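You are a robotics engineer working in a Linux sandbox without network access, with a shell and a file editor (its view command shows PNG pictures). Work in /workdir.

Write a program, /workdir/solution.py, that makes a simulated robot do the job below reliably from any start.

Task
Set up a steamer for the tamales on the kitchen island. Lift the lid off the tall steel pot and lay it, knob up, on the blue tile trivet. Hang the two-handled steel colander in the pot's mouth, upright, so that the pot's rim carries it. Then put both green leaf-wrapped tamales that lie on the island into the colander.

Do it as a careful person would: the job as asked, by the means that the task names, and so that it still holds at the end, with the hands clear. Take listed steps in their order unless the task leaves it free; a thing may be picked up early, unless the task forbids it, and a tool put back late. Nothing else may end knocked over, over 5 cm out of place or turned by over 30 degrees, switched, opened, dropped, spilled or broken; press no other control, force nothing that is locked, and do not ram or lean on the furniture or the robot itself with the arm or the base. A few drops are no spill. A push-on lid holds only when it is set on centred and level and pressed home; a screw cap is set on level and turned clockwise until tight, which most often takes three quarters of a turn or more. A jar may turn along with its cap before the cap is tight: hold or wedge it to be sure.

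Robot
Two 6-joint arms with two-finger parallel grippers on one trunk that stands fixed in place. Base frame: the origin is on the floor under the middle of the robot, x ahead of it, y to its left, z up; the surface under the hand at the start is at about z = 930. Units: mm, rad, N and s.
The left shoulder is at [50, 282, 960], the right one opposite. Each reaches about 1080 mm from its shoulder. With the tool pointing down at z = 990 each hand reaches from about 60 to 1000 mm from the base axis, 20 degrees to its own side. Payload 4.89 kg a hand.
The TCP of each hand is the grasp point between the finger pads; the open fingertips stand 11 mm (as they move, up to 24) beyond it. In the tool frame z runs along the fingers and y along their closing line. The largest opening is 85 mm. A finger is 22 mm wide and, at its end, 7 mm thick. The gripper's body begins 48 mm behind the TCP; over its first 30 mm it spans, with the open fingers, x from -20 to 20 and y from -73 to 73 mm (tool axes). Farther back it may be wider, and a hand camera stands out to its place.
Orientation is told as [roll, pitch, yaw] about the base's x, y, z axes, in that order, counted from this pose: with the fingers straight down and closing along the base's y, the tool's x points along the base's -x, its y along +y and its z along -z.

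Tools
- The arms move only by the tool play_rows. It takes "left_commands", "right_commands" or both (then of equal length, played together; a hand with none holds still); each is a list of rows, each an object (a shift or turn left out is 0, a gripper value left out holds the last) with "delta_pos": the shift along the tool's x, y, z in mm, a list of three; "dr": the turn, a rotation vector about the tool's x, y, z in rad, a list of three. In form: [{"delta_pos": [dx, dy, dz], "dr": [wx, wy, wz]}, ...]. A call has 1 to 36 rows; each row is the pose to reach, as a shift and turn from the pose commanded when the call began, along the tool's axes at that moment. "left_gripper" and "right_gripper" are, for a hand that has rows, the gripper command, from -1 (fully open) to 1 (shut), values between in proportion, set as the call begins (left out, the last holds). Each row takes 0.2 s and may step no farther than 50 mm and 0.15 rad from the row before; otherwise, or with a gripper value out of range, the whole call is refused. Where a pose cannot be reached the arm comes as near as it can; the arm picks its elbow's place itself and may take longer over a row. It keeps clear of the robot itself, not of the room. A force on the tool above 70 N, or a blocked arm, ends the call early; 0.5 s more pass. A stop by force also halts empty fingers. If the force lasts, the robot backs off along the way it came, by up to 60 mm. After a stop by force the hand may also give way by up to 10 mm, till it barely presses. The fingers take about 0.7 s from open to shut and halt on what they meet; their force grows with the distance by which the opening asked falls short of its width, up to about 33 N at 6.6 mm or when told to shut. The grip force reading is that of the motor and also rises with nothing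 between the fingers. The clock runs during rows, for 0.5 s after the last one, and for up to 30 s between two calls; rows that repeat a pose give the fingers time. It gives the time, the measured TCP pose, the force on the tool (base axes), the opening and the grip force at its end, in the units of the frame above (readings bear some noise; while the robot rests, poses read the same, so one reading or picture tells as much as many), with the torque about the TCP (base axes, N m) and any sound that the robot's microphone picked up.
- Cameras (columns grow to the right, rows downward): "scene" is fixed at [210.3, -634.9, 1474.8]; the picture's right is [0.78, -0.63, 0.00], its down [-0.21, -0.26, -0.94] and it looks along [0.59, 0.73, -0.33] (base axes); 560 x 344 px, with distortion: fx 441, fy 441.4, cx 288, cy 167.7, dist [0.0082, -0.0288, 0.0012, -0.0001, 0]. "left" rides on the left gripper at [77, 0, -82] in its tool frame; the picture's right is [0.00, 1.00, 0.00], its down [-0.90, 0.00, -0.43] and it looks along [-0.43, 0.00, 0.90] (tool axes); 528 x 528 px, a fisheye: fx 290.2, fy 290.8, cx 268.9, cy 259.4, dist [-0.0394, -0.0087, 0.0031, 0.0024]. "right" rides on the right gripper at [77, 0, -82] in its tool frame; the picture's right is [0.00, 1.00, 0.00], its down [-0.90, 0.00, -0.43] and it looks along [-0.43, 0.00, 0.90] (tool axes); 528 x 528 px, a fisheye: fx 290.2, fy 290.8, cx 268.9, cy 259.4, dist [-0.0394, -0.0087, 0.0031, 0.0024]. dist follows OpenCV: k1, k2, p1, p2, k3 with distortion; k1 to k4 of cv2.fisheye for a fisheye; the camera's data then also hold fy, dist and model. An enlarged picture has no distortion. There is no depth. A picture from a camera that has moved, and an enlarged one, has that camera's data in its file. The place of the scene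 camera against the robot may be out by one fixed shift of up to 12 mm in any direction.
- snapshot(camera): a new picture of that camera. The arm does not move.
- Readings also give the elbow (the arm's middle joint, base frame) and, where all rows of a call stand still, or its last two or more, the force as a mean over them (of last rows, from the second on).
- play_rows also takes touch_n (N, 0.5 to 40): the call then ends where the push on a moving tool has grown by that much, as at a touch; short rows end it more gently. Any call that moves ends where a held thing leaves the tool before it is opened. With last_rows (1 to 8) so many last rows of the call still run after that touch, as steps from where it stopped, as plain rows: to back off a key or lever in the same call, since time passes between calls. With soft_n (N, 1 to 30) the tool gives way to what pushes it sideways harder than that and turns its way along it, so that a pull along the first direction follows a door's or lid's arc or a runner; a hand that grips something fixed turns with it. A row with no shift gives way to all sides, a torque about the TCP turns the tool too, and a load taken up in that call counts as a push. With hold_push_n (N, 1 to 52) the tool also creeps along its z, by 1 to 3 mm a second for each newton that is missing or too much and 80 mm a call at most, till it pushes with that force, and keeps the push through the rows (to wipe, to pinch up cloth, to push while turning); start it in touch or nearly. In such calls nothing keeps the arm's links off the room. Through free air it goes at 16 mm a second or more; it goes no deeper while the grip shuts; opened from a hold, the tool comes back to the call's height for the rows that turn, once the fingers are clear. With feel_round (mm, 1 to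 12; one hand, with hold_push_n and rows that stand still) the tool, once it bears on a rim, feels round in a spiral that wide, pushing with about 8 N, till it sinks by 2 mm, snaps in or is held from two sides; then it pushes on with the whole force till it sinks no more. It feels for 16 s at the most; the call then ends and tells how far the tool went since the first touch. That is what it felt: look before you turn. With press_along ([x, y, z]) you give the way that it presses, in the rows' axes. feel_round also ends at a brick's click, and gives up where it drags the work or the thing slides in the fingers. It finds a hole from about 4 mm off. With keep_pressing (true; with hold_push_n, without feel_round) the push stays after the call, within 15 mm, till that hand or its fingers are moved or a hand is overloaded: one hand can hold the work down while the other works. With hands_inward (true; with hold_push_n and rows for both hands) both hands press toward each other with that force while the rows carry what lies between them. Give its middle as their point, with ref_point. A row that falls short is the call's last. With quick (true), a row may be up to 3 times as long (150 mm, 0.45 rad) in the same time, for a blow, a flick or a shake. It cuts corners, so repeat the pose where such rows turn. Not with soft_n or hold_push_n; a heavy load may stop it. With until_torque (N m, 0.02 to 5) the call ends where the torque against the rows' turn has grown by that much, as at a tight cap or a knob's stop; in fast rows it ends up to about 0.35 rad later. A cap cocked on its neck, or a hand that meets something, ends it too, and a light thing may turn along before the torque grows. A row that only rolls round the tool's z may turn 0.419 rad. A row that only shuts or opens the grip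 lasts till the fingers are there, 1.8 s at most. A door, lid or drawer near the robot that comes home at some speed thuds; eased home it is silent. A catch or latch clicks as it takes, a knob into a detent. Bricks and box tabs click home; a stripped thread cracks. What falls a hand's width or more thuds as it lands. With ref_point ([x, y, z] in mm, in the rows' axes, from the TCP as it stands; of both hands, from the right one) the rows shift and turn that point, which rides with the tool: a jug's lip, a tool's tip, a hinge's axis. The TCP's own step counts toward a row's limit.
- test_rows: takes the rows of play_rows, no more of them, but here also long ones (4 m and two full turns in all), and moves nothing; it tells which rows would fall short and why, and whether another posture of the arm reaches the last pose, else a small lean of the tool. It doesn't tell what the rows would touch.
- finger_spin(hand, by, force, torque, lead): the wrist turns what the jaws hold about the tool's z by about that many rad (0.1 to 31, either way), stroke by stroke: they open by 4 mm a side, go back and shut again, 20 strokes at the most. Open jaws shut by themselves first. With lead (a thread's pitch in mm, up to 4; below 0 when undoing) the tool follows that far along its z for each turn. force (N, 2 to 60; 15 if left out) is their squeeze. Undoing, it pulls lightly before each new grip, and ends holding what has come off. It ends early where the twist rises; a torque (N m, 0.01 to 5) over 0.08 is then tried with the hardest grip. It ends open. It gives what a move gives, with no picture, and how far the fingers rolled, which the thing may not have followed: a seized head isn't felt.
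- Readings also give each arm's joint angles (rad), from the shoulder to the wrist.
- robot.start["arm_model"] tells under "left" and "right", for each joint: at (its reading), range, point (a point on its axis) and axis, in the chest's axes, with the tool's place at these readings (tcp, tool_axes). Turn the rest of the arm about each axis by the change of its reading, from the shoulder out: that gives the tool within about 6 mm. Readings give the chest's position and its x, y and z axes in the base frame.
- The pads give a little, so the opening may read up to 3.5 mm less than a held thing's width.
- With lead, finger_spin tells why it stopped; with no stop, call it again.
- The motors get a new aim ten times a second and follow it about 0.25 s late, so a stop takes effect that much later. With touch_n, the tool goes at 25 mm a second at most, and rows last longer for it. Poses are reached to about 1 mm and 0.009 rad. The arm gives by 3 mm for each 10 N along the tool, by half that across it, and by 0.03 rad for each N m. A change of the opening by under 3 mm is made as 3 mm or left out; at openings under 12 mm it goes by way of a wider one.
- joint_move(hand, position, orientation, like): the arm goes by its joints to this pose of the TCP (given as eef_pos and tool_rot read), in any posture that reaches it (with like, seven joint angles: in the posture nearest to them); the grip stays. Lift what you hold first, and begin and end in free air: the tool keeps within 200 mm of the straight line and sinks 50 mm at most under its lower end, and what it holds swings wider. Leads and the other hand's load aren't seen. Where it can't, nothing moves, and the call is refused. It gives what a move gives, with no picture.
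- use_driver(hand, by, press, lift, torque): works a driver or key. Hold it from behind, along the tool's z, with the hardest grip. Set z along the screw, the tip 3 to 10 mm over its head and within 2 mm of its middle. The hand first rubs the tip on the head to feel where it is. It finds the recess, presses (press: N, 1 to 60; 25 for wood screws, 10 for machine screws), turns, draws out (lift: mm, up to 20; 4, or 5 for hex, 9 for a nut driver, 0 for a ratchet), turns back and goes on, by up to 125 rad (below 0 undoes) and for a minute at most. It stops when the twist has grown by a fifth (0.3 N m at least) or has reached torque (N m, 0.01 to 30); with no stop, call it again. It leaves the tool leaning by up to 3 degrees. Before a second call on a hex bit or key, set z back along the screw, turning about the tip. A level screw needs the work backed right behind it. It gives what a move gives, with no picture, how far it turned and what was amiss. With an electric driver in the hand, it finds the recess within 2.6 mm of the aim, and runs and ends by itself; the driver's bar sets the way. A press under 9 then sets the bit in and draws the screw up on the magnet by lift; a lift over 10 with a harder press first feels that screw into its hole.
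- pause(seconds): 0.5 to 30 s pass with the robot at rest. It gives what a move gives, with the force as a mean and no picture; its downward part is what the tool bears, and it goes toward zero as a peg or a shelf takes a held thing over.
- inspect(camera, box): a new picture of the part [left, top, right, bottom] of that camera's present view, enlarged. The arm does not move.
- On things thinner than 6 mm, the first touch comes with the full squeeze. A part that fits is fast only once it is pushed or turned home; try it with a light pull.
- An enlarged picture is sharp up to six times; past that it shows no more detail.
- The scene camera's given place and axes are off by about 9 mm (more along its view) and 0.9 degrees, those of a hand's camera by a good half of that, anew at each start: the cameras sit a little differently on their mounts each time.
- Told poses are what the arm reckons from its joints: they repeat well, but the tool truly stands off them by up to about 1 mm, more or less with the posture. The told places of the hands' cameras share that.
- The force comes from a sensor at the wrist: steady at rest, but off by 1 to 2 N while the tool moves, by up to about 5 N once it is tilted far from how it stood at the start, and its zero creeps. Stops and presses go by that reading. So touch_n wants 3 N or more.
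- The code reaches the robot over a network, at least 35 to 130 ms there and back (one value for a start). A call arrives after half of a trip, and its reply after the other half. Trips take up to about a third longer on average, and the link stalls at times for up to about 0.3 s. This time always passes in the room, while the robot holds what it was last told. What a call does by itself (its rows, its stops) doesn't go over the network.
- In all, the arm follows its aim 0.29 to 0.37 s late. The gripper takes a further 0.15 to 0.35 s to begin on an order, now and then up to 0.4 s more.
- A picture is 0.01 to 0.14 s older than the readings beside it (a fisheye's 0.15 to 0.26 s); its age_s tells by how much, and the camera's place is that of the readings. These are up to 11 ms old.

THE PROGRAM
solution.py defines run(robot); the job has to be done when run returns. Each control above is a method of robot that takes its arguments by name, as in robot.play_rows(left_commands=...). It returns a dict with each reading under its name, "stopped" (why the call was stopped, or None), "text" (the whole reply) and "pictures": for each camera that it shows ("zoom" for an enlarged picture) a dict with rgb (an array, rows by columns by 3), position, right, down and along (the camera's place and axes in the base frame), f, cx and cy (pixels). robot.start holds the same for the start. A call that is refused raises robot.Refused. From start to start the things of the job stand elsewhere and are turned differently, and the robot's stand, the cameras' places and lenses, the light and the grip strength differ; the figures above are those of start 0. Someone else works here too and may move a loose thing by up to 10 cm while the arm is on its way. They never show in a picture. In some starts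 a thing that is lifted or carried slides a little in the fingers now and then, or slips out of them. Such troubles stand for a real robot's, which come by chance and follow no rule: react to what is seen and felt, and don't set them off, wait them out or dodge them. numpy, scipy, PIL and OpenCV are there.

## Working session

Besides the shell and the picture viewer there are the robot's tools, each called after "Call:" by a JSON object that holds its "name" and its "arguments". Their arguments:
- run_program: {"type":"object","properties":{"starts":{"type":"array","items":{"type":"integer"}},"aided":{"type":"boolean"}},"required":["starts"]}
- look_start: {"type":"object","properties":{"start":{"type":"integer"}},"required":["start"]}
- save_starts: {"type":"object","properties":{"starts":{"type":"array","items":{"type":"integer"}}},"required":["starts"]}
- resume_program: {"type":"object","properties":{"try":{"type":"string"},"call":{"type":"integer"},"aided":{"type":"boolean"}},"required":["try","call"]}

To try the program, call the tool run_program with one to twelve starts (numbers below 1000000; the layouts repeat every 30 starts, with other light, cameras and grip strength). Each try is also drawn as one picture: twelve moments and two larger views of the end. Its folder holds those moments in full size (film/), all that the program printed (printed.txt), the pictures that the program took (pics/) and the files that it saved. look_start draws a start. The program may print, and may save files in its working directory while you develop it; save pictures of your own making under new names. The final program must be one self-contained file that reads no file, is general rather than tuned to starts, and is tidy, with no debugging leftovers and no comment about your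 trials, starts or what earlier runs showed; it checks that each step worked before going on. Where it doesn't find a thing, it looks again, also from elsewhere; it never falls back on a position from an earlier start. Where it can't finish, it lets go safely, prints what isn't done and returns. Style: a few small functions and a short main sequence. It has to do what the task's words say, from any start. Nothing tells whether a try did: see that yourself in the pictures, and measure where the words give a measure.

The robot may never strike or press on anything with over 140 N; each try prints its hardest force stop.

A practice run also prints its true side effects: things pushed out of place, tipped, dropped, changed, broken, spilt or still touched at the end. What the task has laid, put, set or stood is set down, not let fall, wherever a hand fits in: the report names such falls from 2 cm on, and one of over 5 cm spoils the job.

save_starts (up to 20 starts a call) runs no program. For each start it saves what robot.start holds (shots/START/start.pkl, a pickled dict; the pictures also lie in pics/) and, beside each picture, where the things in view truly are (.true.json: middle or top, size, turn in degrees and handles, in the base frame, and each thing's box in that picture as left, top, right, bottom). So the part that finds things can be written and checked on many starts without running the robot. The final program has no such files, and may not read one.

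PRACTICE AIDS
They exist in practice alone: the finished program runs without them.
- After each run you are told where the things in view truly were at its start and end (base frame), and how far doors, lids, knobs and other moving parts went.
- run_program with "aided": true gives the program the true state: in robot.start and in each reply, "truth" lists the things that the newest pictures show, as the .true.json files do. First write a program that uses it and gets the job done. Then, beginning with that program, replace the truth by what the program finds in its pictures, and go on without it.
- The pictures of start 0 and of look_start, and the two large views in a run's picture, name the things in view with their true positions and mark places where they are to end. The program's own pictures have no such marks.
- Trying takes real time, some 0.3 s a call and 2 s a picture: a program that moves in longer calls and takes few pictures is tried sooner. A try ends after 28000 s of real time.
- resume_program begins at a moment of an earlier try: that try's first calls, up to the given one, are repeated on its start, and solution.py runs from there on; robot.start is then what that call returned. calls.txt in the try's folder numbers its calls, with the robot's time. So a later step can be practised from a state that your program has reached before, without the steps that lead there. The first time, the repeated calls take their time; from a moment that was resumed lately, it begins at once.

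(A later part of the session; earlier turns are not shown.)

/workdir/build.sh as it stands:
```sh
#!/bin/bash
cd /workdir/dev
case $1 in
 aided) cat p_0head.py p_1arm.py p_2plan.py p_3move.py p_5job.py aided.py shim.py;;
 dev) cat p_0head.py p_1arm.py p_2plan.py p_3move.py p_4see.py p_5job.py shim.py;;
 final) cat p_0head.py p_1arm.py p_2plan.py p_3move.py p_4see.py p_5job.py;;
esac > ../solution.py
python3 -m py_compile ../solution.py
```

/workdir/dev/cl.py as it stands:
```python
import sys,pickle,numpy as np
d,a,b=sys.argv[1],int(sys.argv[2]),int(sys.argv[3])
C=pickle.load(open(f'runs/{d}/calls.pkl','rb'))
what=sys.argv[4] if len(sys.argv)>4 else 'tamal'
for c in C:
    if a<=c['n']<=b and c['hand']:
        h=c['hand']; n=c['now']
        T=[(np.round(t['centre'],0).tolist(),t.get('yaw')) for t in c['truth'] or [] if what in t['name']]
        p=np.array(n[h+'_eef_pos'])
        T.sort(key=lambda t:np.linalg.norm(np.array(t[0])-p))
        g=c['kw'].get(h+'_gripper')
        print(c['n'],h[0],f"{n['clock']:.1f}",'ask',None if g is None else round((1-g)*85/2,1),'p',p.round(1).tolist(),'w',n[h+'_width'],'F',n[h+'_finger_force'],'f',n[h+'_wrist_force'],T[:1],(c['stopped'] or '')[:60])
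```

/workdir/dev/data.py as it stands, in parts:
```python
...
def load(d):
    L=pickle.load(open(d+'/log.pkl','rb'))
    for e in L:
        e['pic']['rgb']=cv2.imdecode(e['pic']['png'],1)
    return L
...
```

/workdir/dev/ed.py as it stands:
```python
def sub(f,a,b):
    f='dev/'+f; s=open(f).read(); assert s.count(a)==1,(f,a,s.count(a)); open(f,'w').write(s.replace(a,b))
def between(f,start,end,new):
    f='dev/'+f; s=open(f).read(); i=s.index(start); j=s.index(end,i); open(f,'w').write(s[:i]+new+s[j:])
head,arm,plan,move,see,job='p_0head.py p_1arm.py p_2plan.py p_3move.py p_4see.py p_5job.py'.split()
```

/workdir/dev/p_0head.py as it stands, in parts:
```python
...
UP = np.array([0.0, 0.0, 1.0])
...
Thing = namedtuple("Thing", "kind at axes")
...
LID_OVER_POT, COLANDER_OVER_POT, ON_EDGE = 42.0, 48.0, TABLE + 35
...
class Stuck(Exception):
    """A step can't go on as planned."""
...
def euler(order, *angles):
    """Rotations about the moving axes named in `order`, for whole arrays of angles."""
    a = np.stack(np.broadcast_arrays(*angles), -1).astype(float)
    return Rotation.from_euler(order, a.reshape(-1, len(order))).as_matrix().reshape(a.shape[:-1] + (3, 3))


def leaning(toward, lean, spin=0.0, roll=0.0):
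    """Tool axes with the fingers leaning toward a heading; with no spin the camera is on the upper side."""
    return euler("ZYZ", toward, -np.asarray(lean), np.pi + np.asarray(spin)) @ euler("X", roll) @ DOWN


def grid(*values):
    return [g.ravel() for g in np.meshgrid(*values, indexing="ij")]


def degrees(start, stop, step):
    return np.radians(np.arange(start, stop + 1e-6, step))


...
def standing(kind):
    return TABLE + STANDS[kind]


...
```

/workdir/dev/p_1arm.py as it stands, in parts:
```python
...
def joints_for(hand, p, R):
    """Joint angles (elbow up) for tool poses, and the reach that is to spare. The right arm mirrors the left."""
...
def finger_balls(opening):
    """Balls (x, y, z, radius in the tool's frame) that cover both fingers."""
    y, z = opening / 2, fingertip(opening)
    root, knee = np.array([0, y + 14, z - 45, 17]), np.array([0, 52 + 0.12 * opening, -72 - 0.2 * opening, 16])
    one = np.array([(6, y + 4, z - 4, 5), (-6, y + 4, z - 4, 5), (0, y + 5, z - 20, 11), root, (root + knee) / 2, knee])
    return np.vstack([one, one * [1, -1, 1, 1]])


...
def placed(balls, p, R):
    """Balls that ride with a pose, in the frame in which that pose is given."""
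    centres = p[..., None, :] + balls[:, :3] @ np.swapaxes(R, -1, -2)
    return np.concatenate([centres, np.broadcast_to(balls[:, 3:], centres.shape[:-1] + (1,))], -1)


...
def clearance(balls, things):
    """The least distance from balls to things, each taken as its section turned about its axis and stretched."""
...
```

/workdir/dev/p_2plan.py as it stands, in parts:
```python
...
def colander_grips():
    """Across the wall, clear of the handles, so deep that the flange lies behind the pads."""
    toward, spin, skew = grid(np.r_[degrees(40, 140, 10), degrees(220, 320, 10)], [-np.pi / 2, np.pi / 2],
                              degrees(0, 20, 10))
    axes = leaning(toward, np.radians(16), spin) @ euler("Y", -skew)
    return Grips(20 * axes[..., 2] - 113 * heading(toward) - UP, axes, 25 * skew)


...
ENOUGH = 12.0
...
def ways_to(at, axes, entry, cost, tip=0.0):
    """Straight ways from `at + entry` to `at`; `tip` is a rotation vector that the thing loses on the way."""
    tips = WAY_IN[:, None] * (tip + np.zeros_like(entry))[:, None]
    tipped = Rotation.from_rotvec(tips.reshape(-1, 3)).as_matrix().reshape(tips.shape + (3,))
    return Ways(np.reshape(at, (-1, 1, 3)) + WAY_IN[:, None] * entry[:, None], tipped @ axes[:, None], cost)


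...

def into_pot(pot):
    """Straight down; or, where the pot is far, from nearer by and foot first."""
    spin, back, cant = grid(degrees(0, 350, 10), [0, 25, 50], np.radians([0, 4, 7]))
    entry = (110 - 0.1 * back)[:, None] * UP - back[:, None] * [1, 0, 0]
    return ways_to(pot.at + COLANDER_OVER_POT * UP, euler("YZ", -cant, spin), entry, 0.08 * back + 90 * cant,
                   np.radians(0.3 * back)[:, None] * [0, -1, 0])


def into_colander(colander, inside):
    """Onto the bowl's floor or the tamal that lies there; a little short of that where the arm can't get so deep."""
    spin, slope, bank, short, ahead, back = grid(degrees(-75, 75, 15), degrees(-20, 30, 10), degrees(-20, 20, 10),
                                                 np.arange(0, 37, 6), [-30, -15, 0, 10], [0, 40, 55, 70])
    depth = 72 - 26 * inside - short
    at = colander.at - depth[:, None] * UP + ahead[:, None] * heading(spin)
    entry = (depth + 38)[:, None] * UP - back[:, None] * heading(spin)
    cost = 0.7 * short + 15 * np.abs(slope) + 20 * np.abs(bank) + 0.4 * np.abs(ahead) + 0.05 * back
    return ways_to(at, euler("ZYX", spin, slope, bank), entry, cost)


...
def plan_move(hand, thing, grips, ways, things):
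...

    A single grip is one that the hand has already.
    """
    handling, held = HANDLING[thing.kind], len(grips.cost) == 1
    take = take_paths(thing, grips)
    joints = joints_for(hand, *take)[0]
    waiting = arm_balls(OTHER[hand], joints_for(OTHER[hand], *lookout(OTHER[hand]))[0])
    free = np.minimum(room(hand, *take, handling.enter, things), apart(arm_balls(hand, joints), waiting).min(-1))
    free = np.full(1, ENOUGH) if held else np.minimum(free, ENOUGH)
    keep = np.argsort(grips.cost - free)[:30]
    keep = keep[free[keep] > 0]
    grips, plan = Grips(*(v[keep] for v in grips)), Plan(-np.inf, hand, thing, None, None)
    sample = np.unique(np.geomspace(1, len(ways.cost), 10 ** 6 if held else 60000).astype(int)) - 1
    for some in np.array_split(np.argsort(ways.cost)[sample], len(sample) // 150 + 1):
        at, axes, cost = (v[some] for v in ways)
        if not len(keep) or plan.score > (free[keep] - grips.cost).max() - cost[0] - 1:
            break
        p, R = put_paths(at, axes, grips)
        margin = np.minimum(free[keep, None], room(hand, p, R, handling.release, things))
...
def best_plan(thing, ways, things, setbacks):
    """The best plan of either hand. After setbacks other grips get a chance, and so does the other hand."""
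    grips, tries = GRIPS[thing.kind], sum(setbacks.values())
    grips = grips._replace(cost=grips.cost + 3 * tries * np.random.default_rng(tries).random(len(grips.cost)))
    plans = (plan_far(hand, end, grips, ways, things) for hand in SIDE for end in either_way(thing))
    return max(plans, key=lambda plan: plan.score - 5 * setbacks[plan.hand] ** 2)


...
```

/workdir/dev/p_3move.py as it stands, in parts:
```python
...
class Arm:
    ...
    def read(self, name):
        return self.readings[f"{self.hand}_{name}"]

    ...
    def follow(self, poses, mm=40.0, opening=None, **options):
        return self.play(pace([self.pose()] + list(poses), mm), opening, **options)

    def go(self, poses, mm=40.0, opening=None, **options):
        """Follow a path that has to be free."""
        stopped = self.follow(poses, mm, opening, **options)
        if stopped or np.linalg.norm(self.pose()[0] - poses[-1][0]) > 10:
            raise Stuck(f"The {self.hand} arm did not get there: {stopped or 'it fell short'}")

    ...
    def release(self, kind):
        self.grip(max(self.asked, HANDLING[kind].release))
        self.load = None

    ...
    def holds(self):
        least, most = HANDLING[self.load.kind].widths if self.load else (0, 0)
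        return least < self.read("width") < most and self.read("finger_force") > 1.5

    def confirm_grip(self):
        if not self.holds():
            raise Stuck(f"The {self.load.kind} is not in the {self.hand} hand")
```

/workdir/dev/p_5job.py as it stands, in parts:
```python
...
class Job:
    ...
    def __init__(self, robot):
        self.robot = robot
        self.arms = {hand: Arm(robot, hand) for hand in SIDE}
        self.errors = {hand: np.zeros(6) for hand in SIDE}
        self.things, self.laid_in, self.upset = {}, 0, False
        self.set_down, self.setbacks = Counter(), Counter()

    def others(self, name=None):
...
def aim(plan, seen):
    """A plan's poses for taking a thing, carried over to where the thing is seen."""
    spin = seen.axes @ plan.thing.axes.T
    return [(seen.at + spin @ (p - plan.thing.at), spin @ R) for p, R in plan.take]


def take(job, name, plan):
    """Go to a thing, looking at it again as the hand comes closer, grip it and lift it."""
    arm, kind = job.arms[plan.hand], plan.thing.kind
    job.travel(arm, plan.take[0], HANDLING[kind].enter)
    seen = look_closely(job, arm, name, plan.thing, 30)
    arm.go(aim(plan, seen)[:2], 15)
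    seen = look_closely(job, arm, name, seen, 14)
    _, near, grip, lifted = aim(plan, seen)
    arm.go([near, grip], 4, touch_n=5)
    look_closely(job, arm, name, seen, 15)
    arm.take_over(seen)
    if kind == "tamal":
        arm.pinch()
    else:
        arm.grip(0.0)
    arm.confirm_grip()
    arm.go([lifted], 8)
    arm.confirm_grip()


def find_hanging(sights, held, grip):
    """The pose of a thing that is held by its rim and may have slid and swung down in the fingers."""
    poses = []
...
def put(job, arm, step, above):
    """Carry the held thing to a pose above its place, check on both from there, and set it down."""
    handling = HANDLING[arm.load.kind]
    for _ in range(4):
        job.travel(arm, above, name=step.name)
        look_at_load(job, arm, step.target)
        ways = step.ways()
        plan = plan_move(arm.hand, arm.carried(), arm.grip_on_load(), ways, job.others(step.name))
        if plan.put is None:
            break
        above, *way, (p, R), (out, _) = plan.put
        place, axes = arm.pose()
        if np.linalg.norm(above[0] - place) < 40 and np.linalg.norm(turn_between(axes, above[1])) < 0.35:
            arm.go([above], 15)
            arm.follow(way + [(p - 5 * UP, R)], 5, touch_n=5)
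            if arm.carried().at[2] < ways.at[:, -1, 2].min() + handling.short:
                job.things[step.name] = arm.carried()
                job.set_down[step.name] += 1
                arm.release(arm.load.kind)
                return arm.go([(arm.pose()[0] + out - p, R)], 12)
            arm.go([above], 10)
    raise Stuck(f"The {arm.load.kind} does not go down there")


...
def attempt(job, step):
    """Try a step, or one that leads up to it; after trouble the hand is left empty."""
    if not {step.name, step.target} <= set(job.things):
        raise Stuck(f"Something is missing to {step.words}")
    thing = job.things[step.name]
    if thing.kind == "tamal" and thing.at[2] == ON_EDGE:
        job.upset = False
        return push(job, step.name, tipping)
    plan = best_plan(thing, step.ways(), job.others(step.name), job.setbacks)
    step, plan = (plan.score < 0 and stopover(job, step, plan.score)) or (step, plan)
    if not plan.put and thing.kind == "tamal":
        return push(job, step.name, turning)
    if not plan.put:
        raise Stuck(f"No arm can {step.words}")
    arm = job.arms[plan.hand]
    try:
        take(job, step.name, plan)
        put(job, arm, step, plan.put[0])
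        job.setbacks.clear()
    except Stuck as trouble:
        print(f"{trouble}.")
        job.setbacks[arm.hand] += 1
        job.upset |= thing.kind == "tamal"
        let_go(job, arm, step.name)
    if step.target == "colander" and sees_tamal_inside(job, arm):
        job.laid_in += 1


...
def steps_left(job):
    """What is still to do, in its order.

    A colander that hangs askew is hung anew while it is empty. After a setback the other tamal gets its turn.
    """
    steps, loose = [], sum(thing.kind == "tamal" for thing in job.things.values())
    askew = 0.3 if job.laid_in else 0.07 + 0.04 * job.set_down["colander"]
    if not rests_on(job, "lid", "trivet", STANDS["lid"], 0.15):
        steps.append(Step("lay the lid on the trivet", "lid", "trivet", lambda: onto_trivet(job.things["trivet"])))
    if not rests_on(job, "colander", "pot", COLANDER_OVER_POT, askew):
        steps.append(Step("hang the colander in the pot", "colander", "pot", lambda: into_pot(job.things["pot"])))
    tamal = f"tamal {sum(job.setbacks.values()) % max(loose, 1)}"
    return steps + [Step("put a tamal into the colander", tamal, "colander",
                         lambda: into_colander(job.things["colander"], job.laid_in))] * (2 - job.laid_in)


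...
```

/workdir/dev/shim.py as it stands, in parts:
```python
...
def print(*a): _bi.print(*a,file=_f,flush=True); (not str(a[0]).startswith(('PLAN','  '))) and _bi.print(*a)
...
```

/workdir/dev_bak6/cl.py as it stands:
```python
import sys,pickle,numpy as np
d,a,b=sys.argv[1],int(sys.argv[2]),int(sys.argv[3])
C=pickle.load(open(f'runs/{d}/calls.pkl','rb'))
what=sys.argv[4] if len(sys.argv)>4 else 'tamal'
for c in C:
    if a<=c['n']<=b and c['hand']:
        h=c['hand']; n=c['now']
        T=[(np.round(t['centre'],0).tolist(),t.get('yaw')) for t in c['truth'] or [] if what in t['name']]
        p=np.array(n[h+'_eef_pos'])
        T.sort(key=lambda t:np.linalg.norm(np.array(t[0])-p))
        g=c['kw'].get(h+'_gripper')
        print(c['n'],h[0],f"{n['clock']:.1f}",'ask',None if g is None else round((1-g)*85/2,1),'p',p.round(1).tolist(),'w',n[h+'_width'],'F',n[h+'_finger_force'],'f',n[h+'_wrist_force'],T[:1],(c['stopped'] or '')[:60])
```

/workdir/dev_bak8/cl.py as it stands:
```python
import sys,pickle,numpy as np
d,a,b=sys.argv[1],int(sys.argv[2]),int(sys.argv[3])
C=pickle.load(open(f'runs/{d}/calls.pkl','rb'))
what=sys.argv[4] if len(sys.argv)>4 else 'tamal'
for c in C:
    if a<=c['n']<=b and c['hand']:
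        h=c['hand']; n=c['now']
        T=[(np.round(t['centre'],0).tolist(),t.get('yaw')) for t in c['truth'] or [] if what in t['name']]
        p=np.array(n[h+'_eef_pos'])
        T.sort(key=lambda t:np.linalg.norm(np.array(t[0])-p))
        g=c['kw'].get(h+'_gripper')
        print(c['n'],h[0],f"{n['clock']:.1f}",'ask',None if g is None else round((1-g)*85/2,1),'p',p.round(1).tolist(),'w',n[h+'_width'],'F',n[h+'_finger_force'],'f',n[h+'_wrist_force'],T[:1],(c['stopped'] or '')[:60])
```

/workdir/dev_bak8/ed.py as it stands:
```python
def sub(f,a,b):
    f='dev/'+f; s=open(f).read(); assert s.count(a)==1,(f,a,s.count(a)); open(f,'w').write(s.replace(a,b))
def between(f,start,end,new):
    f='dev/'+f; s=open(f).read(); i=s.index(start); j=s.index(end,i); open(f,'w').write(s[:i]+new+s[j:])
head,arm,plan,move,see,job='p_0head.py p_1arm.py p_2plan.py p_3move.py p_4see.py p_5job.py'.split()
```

Call:
{"name": "run_program", "arguments": {"starts": [25,55,85,115,102,45], "aided": true}}

```text
start 25: the program ran to its end; ended at 353 s after 175 calls; force stops 0; side effects: none; picture: runs/072_start25/film.png
truly, at the start (base frame, mm): stock pot lid middle [1063.0, -217.0, 1123.0], turned -11.0 degrees; tile trivet middle [897.0, 209.0, 934.0], turned -90.0 degrees; colander middle [505.0, -202.0, 992.0], turned 0.0 degrees; stock pot middle [1063.0, -217.0, 1016.0], turned -11.0 degrees; leaf-wrapped tamal middle [577.0, -484.0, 944.0], turned 153.0 degrees; leaf-wrapped tamal middle [900.0, -449.0, 944.0], turned 144.0 degrees; block of cheese middle [599.0, 120.0, 950.0]
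truly, at the end (base frame, mm): stock pot lid middle [893.0, 209.0, 965.0], turned 97.0 degrees; tile trivet middle [897.0, 209.0, 934.0], turned -90.0 degrees; colander middle [1061.0, -222.0, 1087.0], turned -31.0 degrees; stock pot middle [1059.0, -221.0, 1016.0], turned -12.0 degrees; leaf-wrapped tamal middle [1050.0, -220.0, 1076.0], turned 168.0 degrees; leaf-wrapped tamal middle [1045.0, -226.0, 1105.0], turned 174.0 degrees
The colander is not where it was.

start 55: the program ran to its end; ended at 324 s after 163 calls; force stops 0; side effects: leaf-wrapped tamal was let fall 3 cm into its place; picture: runs/072_start55/film.png
truly, at the start (base frame, mm): stock pot lid middle [1063.0, -217.0, 1123.0], turned -11.0 degrees; tile trivet middle [897.0, 209.0, 934.0], turned -90.0 degrees; colander middle [505.0, -202.0, 992.0], turned 0.0 degrees; stock pot middle [1063.0, -217.0, 1016.0], turned -11.0 degrees; leaf-wrapped tamal middle [577.0, -484.0, 944.0], turned 153.0 degrees; leaf-wrapped tamal middle [900.0, -449.0, 944.0], turned 144.0 degrees; block of cheese middle [599.0, 120.0, 950.0]
truly, at the end (base frame, mm): stock pot lid middle [895.0, 207.0, 965.0], turned 103.0 degrees; tile trivet middle [897.0, 209.0, 934.0], turned -90.0 degrees; colander middle [1068.0, -218.0, 1087.0], turned -73.0 degrees; stock pot middle [1062.0, -218.0, 1016.0], turned -12.0 degrees; leaf-wrapped tamal middle [1058.0, -216.0, 1075.0], turned 171.0 degrees; leaf-wrapped tamal middle [1070.0, -219.0, 1102.0], turned 174.0 degrees

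start 85: the program ran to its end; ended at 397 s after 202 calls; force stops 0; side effects: stock pot was pushed out of place; picture: runs/072_start85/film.png
truly, at the start (base frame, mm): stock pot lid middle [1063.0, -217.0, 1123.0], turned -11.0 degrees; tile trivet middle [897.0, 209.0, 934.0], turned -90.0 degrees; colander middle [505.0, -202.0, 992.0], turned 0.0 degrees; stock pot middle [1063.0, -217.0, 1016.0], turned -11.0 degrees; leaf-wrapped tamal middle [577.0, -484.0, 944.0], turned 153.0 degrees; leaf-wrapped tamal middle [900.0, -449.0, 944.0], turned 144.0 degrees; block of cheese middle [599.0, 120.0, 950.0]
truly, at the end (base frame, mm): stock pot lid middle [893.0, 209.0, 965.0], turned -27.0 degrees; tile trivet middle [897.0, 209.0, 934.0], turned -90.0 degrees; colander middle [1055.0, -228.0, 1009.0], turned 69.0 degrees; stock pot middle [856.0, -235.0, 1016.0], turned -88.0 degrees; leaf-wrapped tamal middle [577.0, -484.0, 944.0], turned 153.0 degrees; leaf-wrapped tamal middle [900.0, -449.0, 944.0], turned 144.0 degrees
The colander is not to be seen where it was.
The colander is not where it was.
No arm can hang the colander in the pot.
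No arm can hang the colander in the pot.
No arm can hang the colander in the pot.
No arm can hang the colander in the pot.
No arm can hang the colander in the pot.
Not done: hang the colander in the pot
Not done: put a tamal into the colander
Not done: put a tamal into the colander

start 115: the program ran to its end; ended at 335 s after 165 calls; force stops 0; side effects: leaf-wrapped tamal was let fall 3 cm into its place; picture: runs/072_start115/film.png
truly, at the start (base frame, mm): stock pot lid middle [1063.0, -217.0, 1123.0], turned -11.0 degrees; tile trivet middle [897.0, 209.0, 934.0], turned -90.0 degrees; colander middle [505.0, -202.0, 992.0], turned 0.0 degrees; stock pot middle [1063.0, -217.0, 1016.0], turned -11.0 degrees; leaf-wrapped tamal middle [577.0, -484.0, 944.0], turned 153.0 degrees; leaf-wrapped tamal middle [900.0, -449.0, 944.0], turned 144.0 degrees; block of cheese middle [599.0, 120.0, 950.0]
truly, at the end (base frame, mm): stock pot lid middle [894.0, 208.0, 965.0], turned 100.0 degrees; tile trivet middle [897.0, 209.0, 934.0], turned -90.0 degrees; colander middle [1065.0, -218.0, 1087.0], turned -72.0 degrees; stock pot middle [1062.0, -218.0, 1016.0], turned -12.0 degrees; leaf-wrapped tamal middle [1054.0, -216.0, 1076.0], turned 174.0 degrees; leaf-wrapped tamal middle [1052.0, -223.0, 1105.0], turned 171.0 degrees

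start 102: the program ran to its end; ended at 287 s after 134 calls; force stops 0; side effects: none; picture: runs/072_start102/film.png
truly, at the start (base frame, mm): stock pot lid middle [1005.0, 82.0, 1123.0], turned -178.0 degrees; tile trivet middle [850.0, 365.0, 934.0], turned 90.0 degrees; colander middle [552.0, 83.0, 992.0], turned 110.0 degrees; stock pot middle [1005.0, 82.0, 1016.0], turned -178.0 degrees; leaf-wrapped tamal middle [619.0, -166.0, 944.0], turned 168.0 degrees; leaf-wrapped tamal middle [856.0, -204.0, 944.0], turned 145.0 degrees
truly, at the end (base frame, mm): stock pot lid middle [847.0, 364.0, 965.0], turned 157.0 degrees; tile trivet middle [850.0, 365.0, 934.0], turned 90.0 degrees; colander middle [1008.0, 85.0, 1088.0], turned 72.0 degrees; stock pot middle [1005.0, 82.0, 1016.0], turned -178.0 degrees; leaf-wrapped tamal middle [1008.0, 83.0, 1080.0], turned 167.0 degrees; leaf-wrapped tamal middle [1001.0, 89.0, 1108.0], turned 158.0 degrees

start 45: the program ran to its end; ended at 274 s after 134 calls; force stops 0; side effects: none; picture: runs/072_start45/film.png
truly, at the start (base frame, mm): stock pot lid middle [965.0, 15.0, 1123.0], turned -8.0 degrees; tile trivet middle [677.0, 239.0, 934.0], turned 83.0 degrees; colander middle [490.0, -27.0, 992.0], turned -92.0 degrees; stock pot middle [965.0, 15.0, 1016.0], turned -8.0 degrees; leaf-wrapped tamal middle [430.0, -347.0, 944.0], turned 3.0 degrees; leaf-wrapped tamal middle [992.0, -348.0, 944.0], turned -125.0 degrees; block of cheese middle [530.0, 237.0, 950.0]
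truly, at the end (base frame, mm): stock pot lid middle [674.0, 237.0, 965.0], turned 41.0 degrees; tile trivet middle [677.0, 239.0, 934.0], turned 83.0 degrees; colander middle [964.0, 15.0, 1087.0], turned -140.0 degrees; stock pot middle [965.0, 15.0, 1016.0], turned -8.0 degrees; leaf-wrapped tamal middle [973.0, 13.0, 1078.0], turned -8.0 degrees; leaf-wrapped tamal middle [960.0, 10.0, 1104.0], turned -144.0 degrees
```

```bash
cd /workdir; sed -e 's/| trivet.*//' runs/072_start85/trace.txt | cut -c1-210 | sed -n 12,42p; python3 dev/cl.py 072_start85 80 135 colander | cut -c1-180
```

```text
  [45] PLAN lid left 9.0 [891. 210. 994.]
  [48] CLOSE lid[696, -55, 982] t0 e[-3, 1, 4]
  [51] CLOSE lid[697, -57, 982] t0 e[-2, -1, 4]
  [54] CLOSE lid[699, -57, 982] t0 e[0, -1, 4]
  [62] LOAD lid[894, 209, 1038] t1 e[0, 0, 4] -> trivet[895, 208, 938] t0 e[-2, -1, 0]
    [64] stop stopped in row 10 (left hand): the force on the tool changed by as much as was asked; the 
  [72] SURVEY True in=0 colander[504, -203, 1055] t0 e[-1, -1, 0] 0.50 | lid[899, 209, 982] t0 e[6, 0, -4] 0.46 | pot[1062, -215, 1102] t0 e[-1, 2, 0] 0.52 
  [72] PLAN colander right -7.9 [ 958. -233. 1122.]
  [75] CLOSE colander[506, -203, 1055] t0 e[1, -1, 0]
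  [78] CLOSE colander[506, -203, 1055] t0 e[1, -1, 0]
  [81] CLOSE colander[506, -203, 1055] t0 e[1, -1, 0]
  [89] LOAD colander[1034, -210, 1261] t12 e[-2, -1, 2] -> pot[1064, -216, 1102] t0 e[1, 1, 0]
    [91] stop stopped in row 20 (right hand): the force on the tool changed by as much as was asked; the
  [99] SURVEY True in=0 colander[1062, -218, 1150] t7 e[5, -1, 0] 0.40 | lid[899, 210, 982] t0 e[6, 1, -4] 0.46 | pot[1062, -218, 1102] t0 e[3, 0, 0] 0.16 
  [99] PLAN colander right -5.9 [ 958. -236. 1122.]
  [102] CLOSE colander[1059, -218, 1150] t7 e[2, -2, 0]
  [105] CLOSE colander[1059, -218, 1150] t7 e[2, -1, 0]
  [108] CLOSE colander[1059, -219, 1150] t7 e[2, -2, 0]
  [116] LOAD colander[1035, -219, 1264] t12 e[-2, -1, 3] -> pot[1063, -213, 1102] t0 e[200, 21, 0]
    [118] stop stopped in row 17 (right hand): the force on the tool changed by as much as was asked; the
  [126] SURVEY False in=0 colander[1057, -214, 1178] t6 e[9, 14, 107] 0.05 | lid[894, 209, 982] t0 e[1, 0, -4] 0.48 | pot[1073, -212, 1102] t0 e[217, 23, 0] 0.24 
  [130] SURVEY False in=0 colander[1057, -214, 1178] t6 e[9, 14, 107] 0.05 | lid[894, 209, 982] t0 e[1, 0, -4] 0.52 | pot[1061, -234, 1102] t0 e[205, 1, 0] 0.24 
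  [134] SURVEY False in=0 colander[1057, -214, 1178] t6 e[9, 14, 107] 0.04 | lid[894, 209, 982] t0 e[1, 0, -4] 0.51 | pot[1064, -235, 1102] t0 e[208, 0, 0] 0.23 
  [138] SURVEY False in=0 colander[1057, -214, 1178] t6 e[9, 14, 107] 0.04 | lid[894, 210, 982] t0 e[1, 1, -4] 0.52 | pot[1060, -234, 1102] t0 e[204, 1, 0] 0.23 
  [142] SURVEY False in=0 colander[1057, -214, 1178] t6 e[9, 14, 107] 0.04 | lid[894, 209, 982] t0 e[1, 0, -4] 0.52 | pot[1060, -234, 1102] t0 e[204, 1, 0] 0.24 
  [142] PLAN colander right -5.3 [ 970. -293. 1131.]
The colander is not to be seen where it was.
  [154] SURVEY True in=0 colander[1073, -223, 1150] t28 e[15, 34, 86] 0.34 | lid[894, 210, 982] t0 e[1, 1, -4] 0.49 | pot[1073, -223, 1102] t0 e[217, 12, 0] 0.20 
  [154] PLAN colander right -15.1 [ 969. -197. 1124.]
The colander is not where it was.
  [166] SURVEY False in=0 colander[1078, -223, 1150] t27 e[20, 33, 86] 0.35 | lid[894, 210, 982] t0 e[1, 1, -4] 0.45 | pot[1078, -223, 1102] t0 e[222, 12, 0] 0.13 
82 r 142.2 ask 0.0 p [433.4, -124.0, 1034.2] w 4.8 F 38.5 f [-1.0, -0.7, 0.4] [([509.0, -201.0, 993.0], 3.0)] 
83 r 143.1 ask None p [433.5, -124.0, 1034.2] w 4.8 F 38.3 f [-1.3, -0.5, 0.4] [([509.0, -201.0, 993.0], 3.0)] 
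84 r 144.9 ask None p [422.4, -124.7, 1065.0] w 4.8 F 37.5 f [0.2, -0.6, -3.7] [([499.0, -201.0, 1025.0], 3.0)] 
85 r 151.1 ask None p [937.2, -231.6, 1215.6] w 5.2 F 38.4 f [-0.8, -0.2, -3.7] [([1049.0, -210.0, 1196.0], 60.0)] 
90 r 156.5 ask None p [949.4, -257.1, 1210.2] w 5.2 F 38.1 f [-0.9, -0.4, -3.3] [([1056.0, -214.0, 1194.0], 72.0)] 
91 r 161.2 ask None p [967.0, -258.2, 1124.6] w 5.2 F 38.6 f [4.0, 0.4, -0.8] [([1071.0, -215.0, 1098.0], 72.0)] stopped in row 20 (right hand): the force on the tool change
92 r 163.5 ask 34.0 p [966.9, -258.2, 1125.6] w 34.8 F 0.2 f [0.9, 0.3, 2.7] [([1066.0, -216.0, 1092.0], 72.0)] 
93 r 164.4 ask None p [966.9, -258.3, 1125.5] w 34.8 F 0.0 f [1.2, 0.2, 2.6] [([1066.0, -216.0, 1092.0], 72.0)] 
94 r 166.2 ask None p [932.4, -265.1, 1185.6] w 34.0 F 0.0 f [0.6, 0.4, 0.1] [([1065.0, -217.0, 1088.0], 72.0)] 
95 r 170.3 ask 85.0 p [480.2, -399.5, 1400.2] w 85.2 F 0.0 f [-0.8, 0.6, 1.4] [([1065.0, -217.0, 1088.0], 72.0)] 
100 r 177.5 ask 44.0 p [937.1, -239.6, 1181.0] w 44.0 F 0.0 f [0.3, -0.1, -0.2] [([1065.0, -217.0, 1088.0], 72.0)] 
103 r 180.3 ask None p [943.0, -240.8, 1160.0] w 44.0 F 0.0 f [-0.1, -0.5, -0.2] [([1065.0, -217.0, 1088.0], 72.0)] 
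106 r 185.3 ask None p [956.8, -238.7, 1117.3] w 44.0 F 0.0 f [-0.2, -0.3, 0.4] [([1065.0, -217.0, 1088.0], 72.0)] 
109 r 193.3 ask 0.0 p [955.1, -238.5, 1116.9] w 9.2 F 40.7 f [-2.6, 0.1, 0.8] [([1069.0, -214.0, 1093.0], 73.0)] 
110 r 194.2 ask None p [955.1, -238.5, 1116.9] w 9.2 F 41.1 f [-2.5, 0.0, 0.7] [([1069.0, -214.0, 1093.0], 73.0)] 
111 r 195.7 ask None p [948.1, -239.8, 1142.5] w 9.2 F 40.7 f [0.9, 0.3, -11.0] [([1062.0, -219.0, 1121.0], 71.0)] 
112 r 201.9 ask None p [936.0, -237.1, 1219.8] w 7.6 F 39.8 f [0.3, -0.3, -3.2] [([1050.0, -216.0, 1198.0], 71.0)] 
117 r 207.8 ask None p [940.2, -234.6, 1215.6] w 7.6 F 40.1 f [0.3, 0.2, -3.2] [([1053.0, -212.0, 1194.0], 72.0)] 
118 r 211.8 ask None p [954.5, -234.9, 1144.6] w 7.6 F 39.9 f [3.4, 0.4, -1.5] [([1066.0, -213.0, 1113.0], 72.0)] stopped in row 17 (right hand): the force on the tool change
119 r 214.6 ask 34.0 p [954.4, -235.0, 1144.1] w 34.0 F 0.0 f [0.0, 0.1, 0.0] [([1055.0, -228.0, 1009.0], 69.0)] 
120 r 215.4 ask None p [954.7, -234.9, 1144.0] w 34.0 F 0.0 f [0.1, 0.2, 0.1] [([1055.0, -228.0, 1009.0], 69.0)] 
121 r 217.3 ask None p [919.1, -237.0, 1205.1] w 34.0 F 0.1 f [0.1, 0.1, 0.3] [([1055.0, -228.0, 1009.0], 69.0)] 
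122 r 221.0 ask 85.0 p [482.2, -400.0, 1401.3] w 85.2 F 0.1 f [0.2, 0.3, 1.4] [([1055.0, -228.0, 1009.0], 69.0)] 
127 r 230.2 ask None p [718.7, -180.6, 1379.6] w 85.2 F 0.1 f [-0.1, -0.1, 1.0] [([1055.0, -228.0, 1009.0], 69.0)] 
130 r 233.9 ask 85.0 p [479.9, -401.1, 1400.5] w 85.2 F 0.0 f [-0.2, 0.1, 1.3] [([1055.0, -228.0, 1009.0], 69.0)] 
131 l 242.2 ask None p [719.1, 181.2, 1381.0] w 85.2 F 0.0 f [1.7, -3.4, -2.1] [([1055.0, -228.0, 1009.0], 69.0)] 
134 l 246.8 ask 85.0 p [481.2, 398.7, 1398.6] w 85.2 F 0.0 f [1.6, -4.4, -2.2] [([1055.0, -228.0, 1009.0], 69.0)] 
135 r 256.4 ask None p [478.9, -178.4, 1378.5] w 85.2 F 0.1 f [0.2, 0.4, 0.5] [([1055.0, -228.0, 1009.0], 69.0)] 
```

View /workdir/runs/072_start85/film.png

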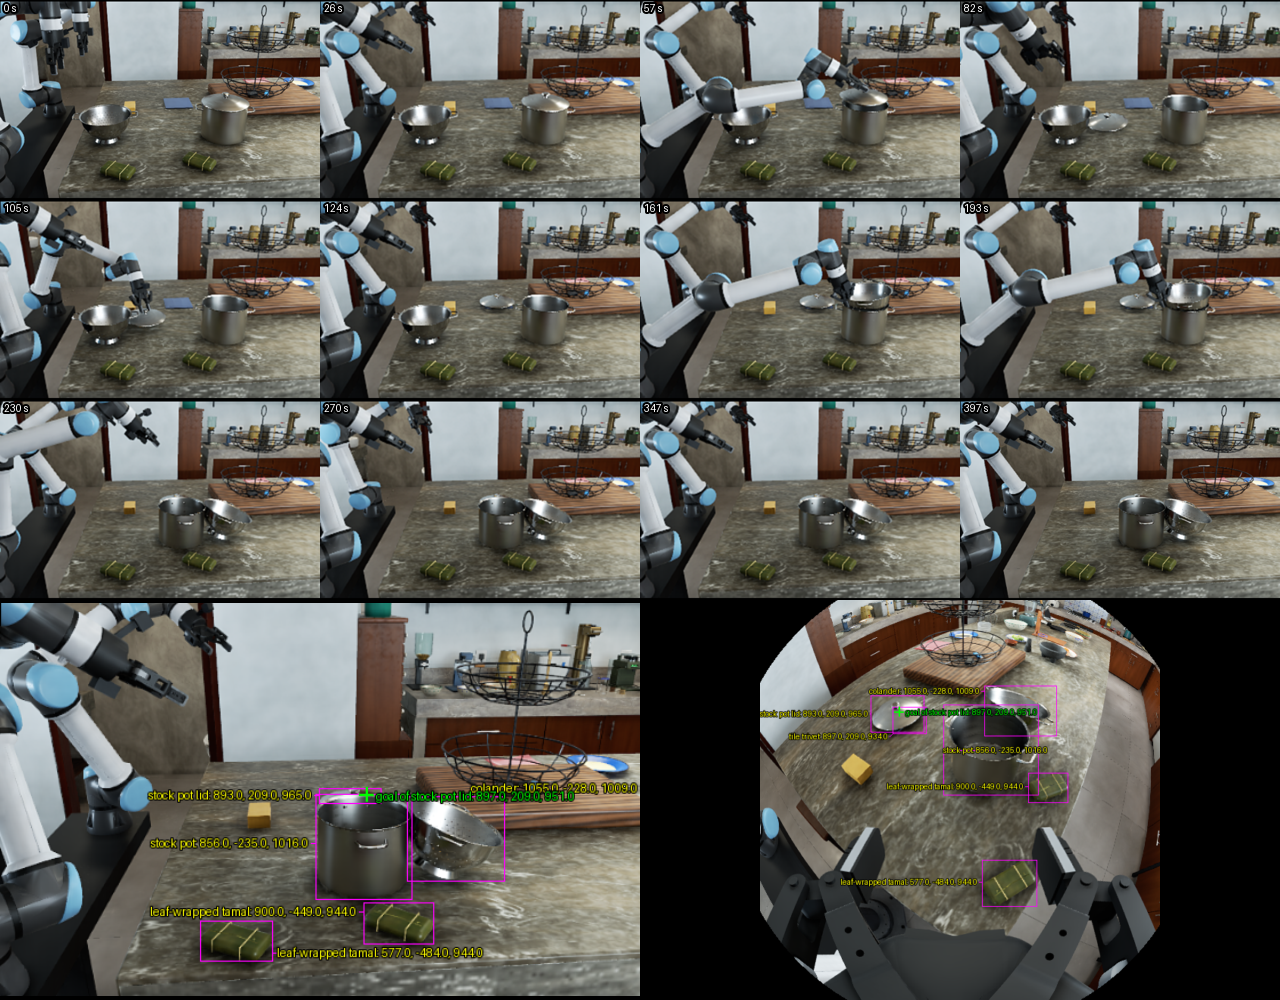

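```bash
cd /workdir; python3 - <<'E'
exec(open('dev/ed.py').read())
between(plan,'def into_pot','def into_colander','''def into_pot(pot):
    """Straight down; or, where the pot is far, from nearer by and foot first."""
    spin, back = grid(degrees(0, 355, 5), [0, 25, 50])
    entry = (110 - 0.1 * back)[:, None] * UP - back[:, None] * [1, 0, 0]
    return ways_to(pot.at + COLANDER_OVER_POT * UP, euler("Z", spin), entry, 0.08 * back,
                   np.radians(0.3 * back)[:, None] * [0, -1, 0])


''')
sub(plan,"degrees(0, 20, 10))\n    axes = leaning(toward, np.radians(16)","degrees(0, 30, 10))\n    axes = leaning(toward, np.radians(16)")
sub(plan,'''    free = np.full(1, ENOUGH) if held else np.minimum(free, ENOUGH)
    keep = np.argsort(grips.cost - free)[:30]
''','''    shut = placed(finger_balls(np.mean(handling.widths)), take[0][:, 2], take[1][:, 2])
    free = np.full(1, ENOUGH) if held else np.minimum(np.minimum(free, clearance(shut, things) - 2), ENOUGH)
    keep = np.argsort(grips.cost - free)[:max(30, 40000 // len(ways.cost))]
''')
sub(job,'''    arm.confirm_grip()
    arm.go([lifted], 8)
    arm.confirm_grip()
''','''    arm.confirm_grip()
    if arm.follow([lifted], 8, touch_n=8) and arm.holds():
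        arm.follow([grip], 5)
        arm.release(kind)
        raise Stuck(f"The {kind} does not come free")
    arm.confirm_grip()
''')
sub(job,'''        self.things, self.laid_in, self.upset = {}, 0, False
        self.set_down, self.setbacks = Counter(), Counter()
''','''        self.things, self.setbacks = {}, Counter()
        self.laid_in, self.rehung, self.upset = 0, 0, False
''')
sub(job,'''                job.set_down[step.name] += 1
''','')
sub(job,'''0.07 + 0.04 * job.set_down["colander"]''','''0.11 + 0.04 * job.rehung''')
sub(job,'''    thing = job.things[step.name]
    if thing.kind == "tamal" and thing.at[2] == ON_EDGE:''','''    thing = job.things[step.name]
    job.rehung += thing.kind == "colander" and thing.at[2] > standing("pot")
    if thing.kind == "tamal" and thing.at[2] == ON_EDGE:''')
E
cat > dev/e7.py <<'E'
exec(''.join(open('dev/'+f).read() for f in ['p_0head.py','p_1arm.py','p_2plan.py']))
import time
from multiprocessing import Pool
np.set_printoptions(precision=1,suppress=True)
def T(k,x,y,z,a=0): return Thing(k,np.array([x,y,z],float),euler('Z',np.radians(a)))
def show(p):
    if not p.put: return 'none'
    R=p.thing.axes.T@p.take[2][1]
    skew=np.degrees(np.arcsin(R[2,0]/np.cos(np.radians(16))))
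    return f'{p.hand} {p.score:.0f} skew {skew:.0f} entry {(p.put[0][0]-p.put[-2][0]).round()} spare {joints_for(p.hand,*map(np.array,zip(*p.put)))[1].min():.0f}'
def one(a):
    px,py,cx,cy,cyaw=a; t0=time.process_time()
    pot=T('pot',px,py,1102); lid=T('lid',893,py+400,982)
    s=f'{a}: '+show(best_plan(T('colander',cx,cy,1055,cyaw),into_pot(pot),[pot,lid],Counter()))
    for tl in (-7,7):
        c=Thing('colander',pot.at+48*UP,euler('YZ',np.radians(tl),1.2)); s+=f' | {tl}: '+show(best_plan(c,into_pot(pot),[pot,lid],Counter()))[:18]
    return s+f' {time.process_time()-t0:.0f}s'
with Pool(2) as P: print('\n'.join(P.map(one,[(1063,-217,505,-202,0),(1070,-217,505,-202,0),(1063,-217,560,-150,50),(1005,82,552,83,110),(965,15,490,-27,-92),(963,-39,710,92,-92),(958,82,550,35,-99),(916,86,573,45,176),(850,158,513,209,90)])))
E
python3 dev/e7.py
```

```text
(1063, -217, 505, -202, 0): right -7 skew -30 entry [-22.   0.  96.] spare 20 | -7: none | 7: none 0s
(1070, -217, 505, -202, 0): right -7 skew -30 entry [-22.   0.  96.] spare 14 | -7: none | 7: none 0s
(1063, -217, 560, -150, 50): right -7 skew -30 entry [-22.   0.  96.] spare 20 | -7: none | 7: none 0s
(1005, 82, 552, 83, 110): left -4 skew -20 entry [-22.   0.  95.] spare 14 | -7: left -16 skew -30  | 7: none 0s
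(965, 15, 490, -27, -92): left 1 skew 0 entry [-22.   0.  95.] spare 8 | -7: left -16 skew -30  | 7: left -8 skew -30 e 1s
(963, -39, 710, 92, -92): right 5 skew 0 entry [-21.   0.  94.] spare 17 | -7: left -16 skew -30  | 7: right -6 skew -30  0s
(958, 82, 550, 35, -99): left 5 skew -0 entry [-21.   0.  94.] spare 22 | -7: left -14 skew -30  | 7: left -4 skew -30 e 1s
(916, 86, 573, 45, 176): left 7 skew -0 entry [  0.   0. 110.] spare 11 | -7: left -13 skew -30  | 7: left 8 skew 0 entr 1s
(850, 158, 513, 209, 90): left 7 skew 0 entry [  0.   0. 110.] spare 64 | -7: right -7 skew -30  | 7: left 8 skew -0 ent 1s
```

```bash
cd /workdir; cat > dev/e8.py <<'E'
import pickle,glob,numpy as np
from collections import defaultdict
D=defaultdict(list)
for d in sorted(glob.glob('runs/06[5-8]_*')+glob.glob('runs/07[02]_*')):
    C=[c for c in pickle.load(open(d+'/calls.pkl','rb')) if c['name']=='play_rows']
    for a,b in zip(C,C[1:]):
        h=b['hand']
        if a['hand']!=h: continue
        dp=np.array(b['now'][h+'_eef_pos'])-a['now'][h+'_eef_pos']; w=b['now'][h+'_width']
        if 22<dp[2]<35 and -16<dp[0]<-4 and b['now'][h+'_finger_force']>3 and w>2:
            df=np.array(b['now'][h+'_wrist_force'])-a['now'][h+'_wrist_force']
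            D['colander' if w<15 else 'lid' if w<45 else 'tamal'].append((round(float(np.linalg.norm(df)),1),round(df[2],1),d[5:],b['n']))
for k,v in D.items(): v.sort(); print(k,len(v),'median',v[len(v)//2][:2],'top',v[-5:])
E
python3 dev/e8.py | sed 's/np.float64//g'
```

```text
lid 62 median (3.7, (-3.6)) top [(6.3, (-6.2), '065_start46', 29), (6.6, (-6.4), '065_start33', 29), (6.8, (-6.6), '066_start48', 28), (7.0, (-6.7), '072_start45', 28), (9.2, (-9.0), '068_start98', 28)]
colander 63 median (4.1, (-4.0)) top [(5.0, (-4.9), '070_start96', 55), (5.1, (-5.1), '068_start104', 55), (5.1, (-4.4), '067_start79', 82), (6.4, (-6.1), '070_start94', 94), (12.2, (-11.7), '072_start85', 111)]
tamal 138 median (0.7, (0.7)) top [(4.5, (-4.1), '067_start76', 117), (4.7, (-4.5), '068_start98', 84), (5.3, (-5.0), '068_start98', 116), (5.8, (-5.0), '065_start33', 117), (6.3, (-6.0), '072_start45', 117)]
```

```bash
cd /workdir; python3 - <<'E'
exec(open('dev/ed.py').read())
sub(job,'''    if arm.follow([lifted], 8, touch_n=8) and arm.holds():
        arm.follow([grip], 5)
        arm.release(kind)
        raise Stuck(f"The {kind} does not come free")
    arm.confirm_grip()
''','''    arm.go([lifted], 8)
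    arm.confirm_grip()
    if unloaded - arm.read("wrist_force")[2] > 7.5:
        arm.follow([grip], 5)
        arm.release(kind)
        raise Stuck(f"The {kind} does not come free")
''')
sub(job,'''    _, near, grip, lifted = aim(plan, seen)
''','''    _, near, grip, lifted = aim(plan, seen)
    unloaded = arm.read("wrist_force")[2]
''')
s=open('dev/e8.py').read()
s=s.replace("    C=[c for c in pickle.load(open(d+'/calls.pkl','rb')) if c['name']=='play_rows']","    A=pickle.load(open(d+'/calls.pkl','rb')); C=[c for c in A if c['name']=='play_rows']")
s=s.replace("-a['now'][h+'_wrist_force']","-[c for c in A if c['name']=='pause' and c['n']<b['n']][-2]['now'][h+'_wrist_force']").replace("round(float(np.linalg.norm(df)),1)","round(-df[2],1)")
open('dev/e8.py','w').write(s)
E
python3 dev/e8.py | sed 's/np.float64//g' | cut -c1-260; ./build.sh dev
```

```text
lid 62 median ((2.7), (-2.7)) top [((3.4), (-3.4), '070_start106', 29), ((3.5), (-3.5), '066_start74', 28), ((3.5), (-3.5), '072_start55', 55), ((3.6), (-3.6), '065_start39', 29), ((3.6), (-3.6), '066_start48', 28)]
colander 63 median ((4.1), (-4.1)) top [((4.9), (-4.9), '065_start46', 69), ((5.0), (-5.0), '065_start42', 55), ((5.0), (-5.0), '067_start65', 57), ((5.0), (-5.0), '068_start93', 57), ((11.0), (-11.0), '072_start85', 111)]
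tamal 138 median ((2.1), (-2.1)) top [((3.1), (-3.1), '067_start72', 158), ((3.2), (-3.2), '067_start60', 115), ((3.4), (-3.4), '068_start91', 99), ((3.8), (-3.8), '065_start42', 85), ((3.8), (-3.8), '067_start65', 133)]
```

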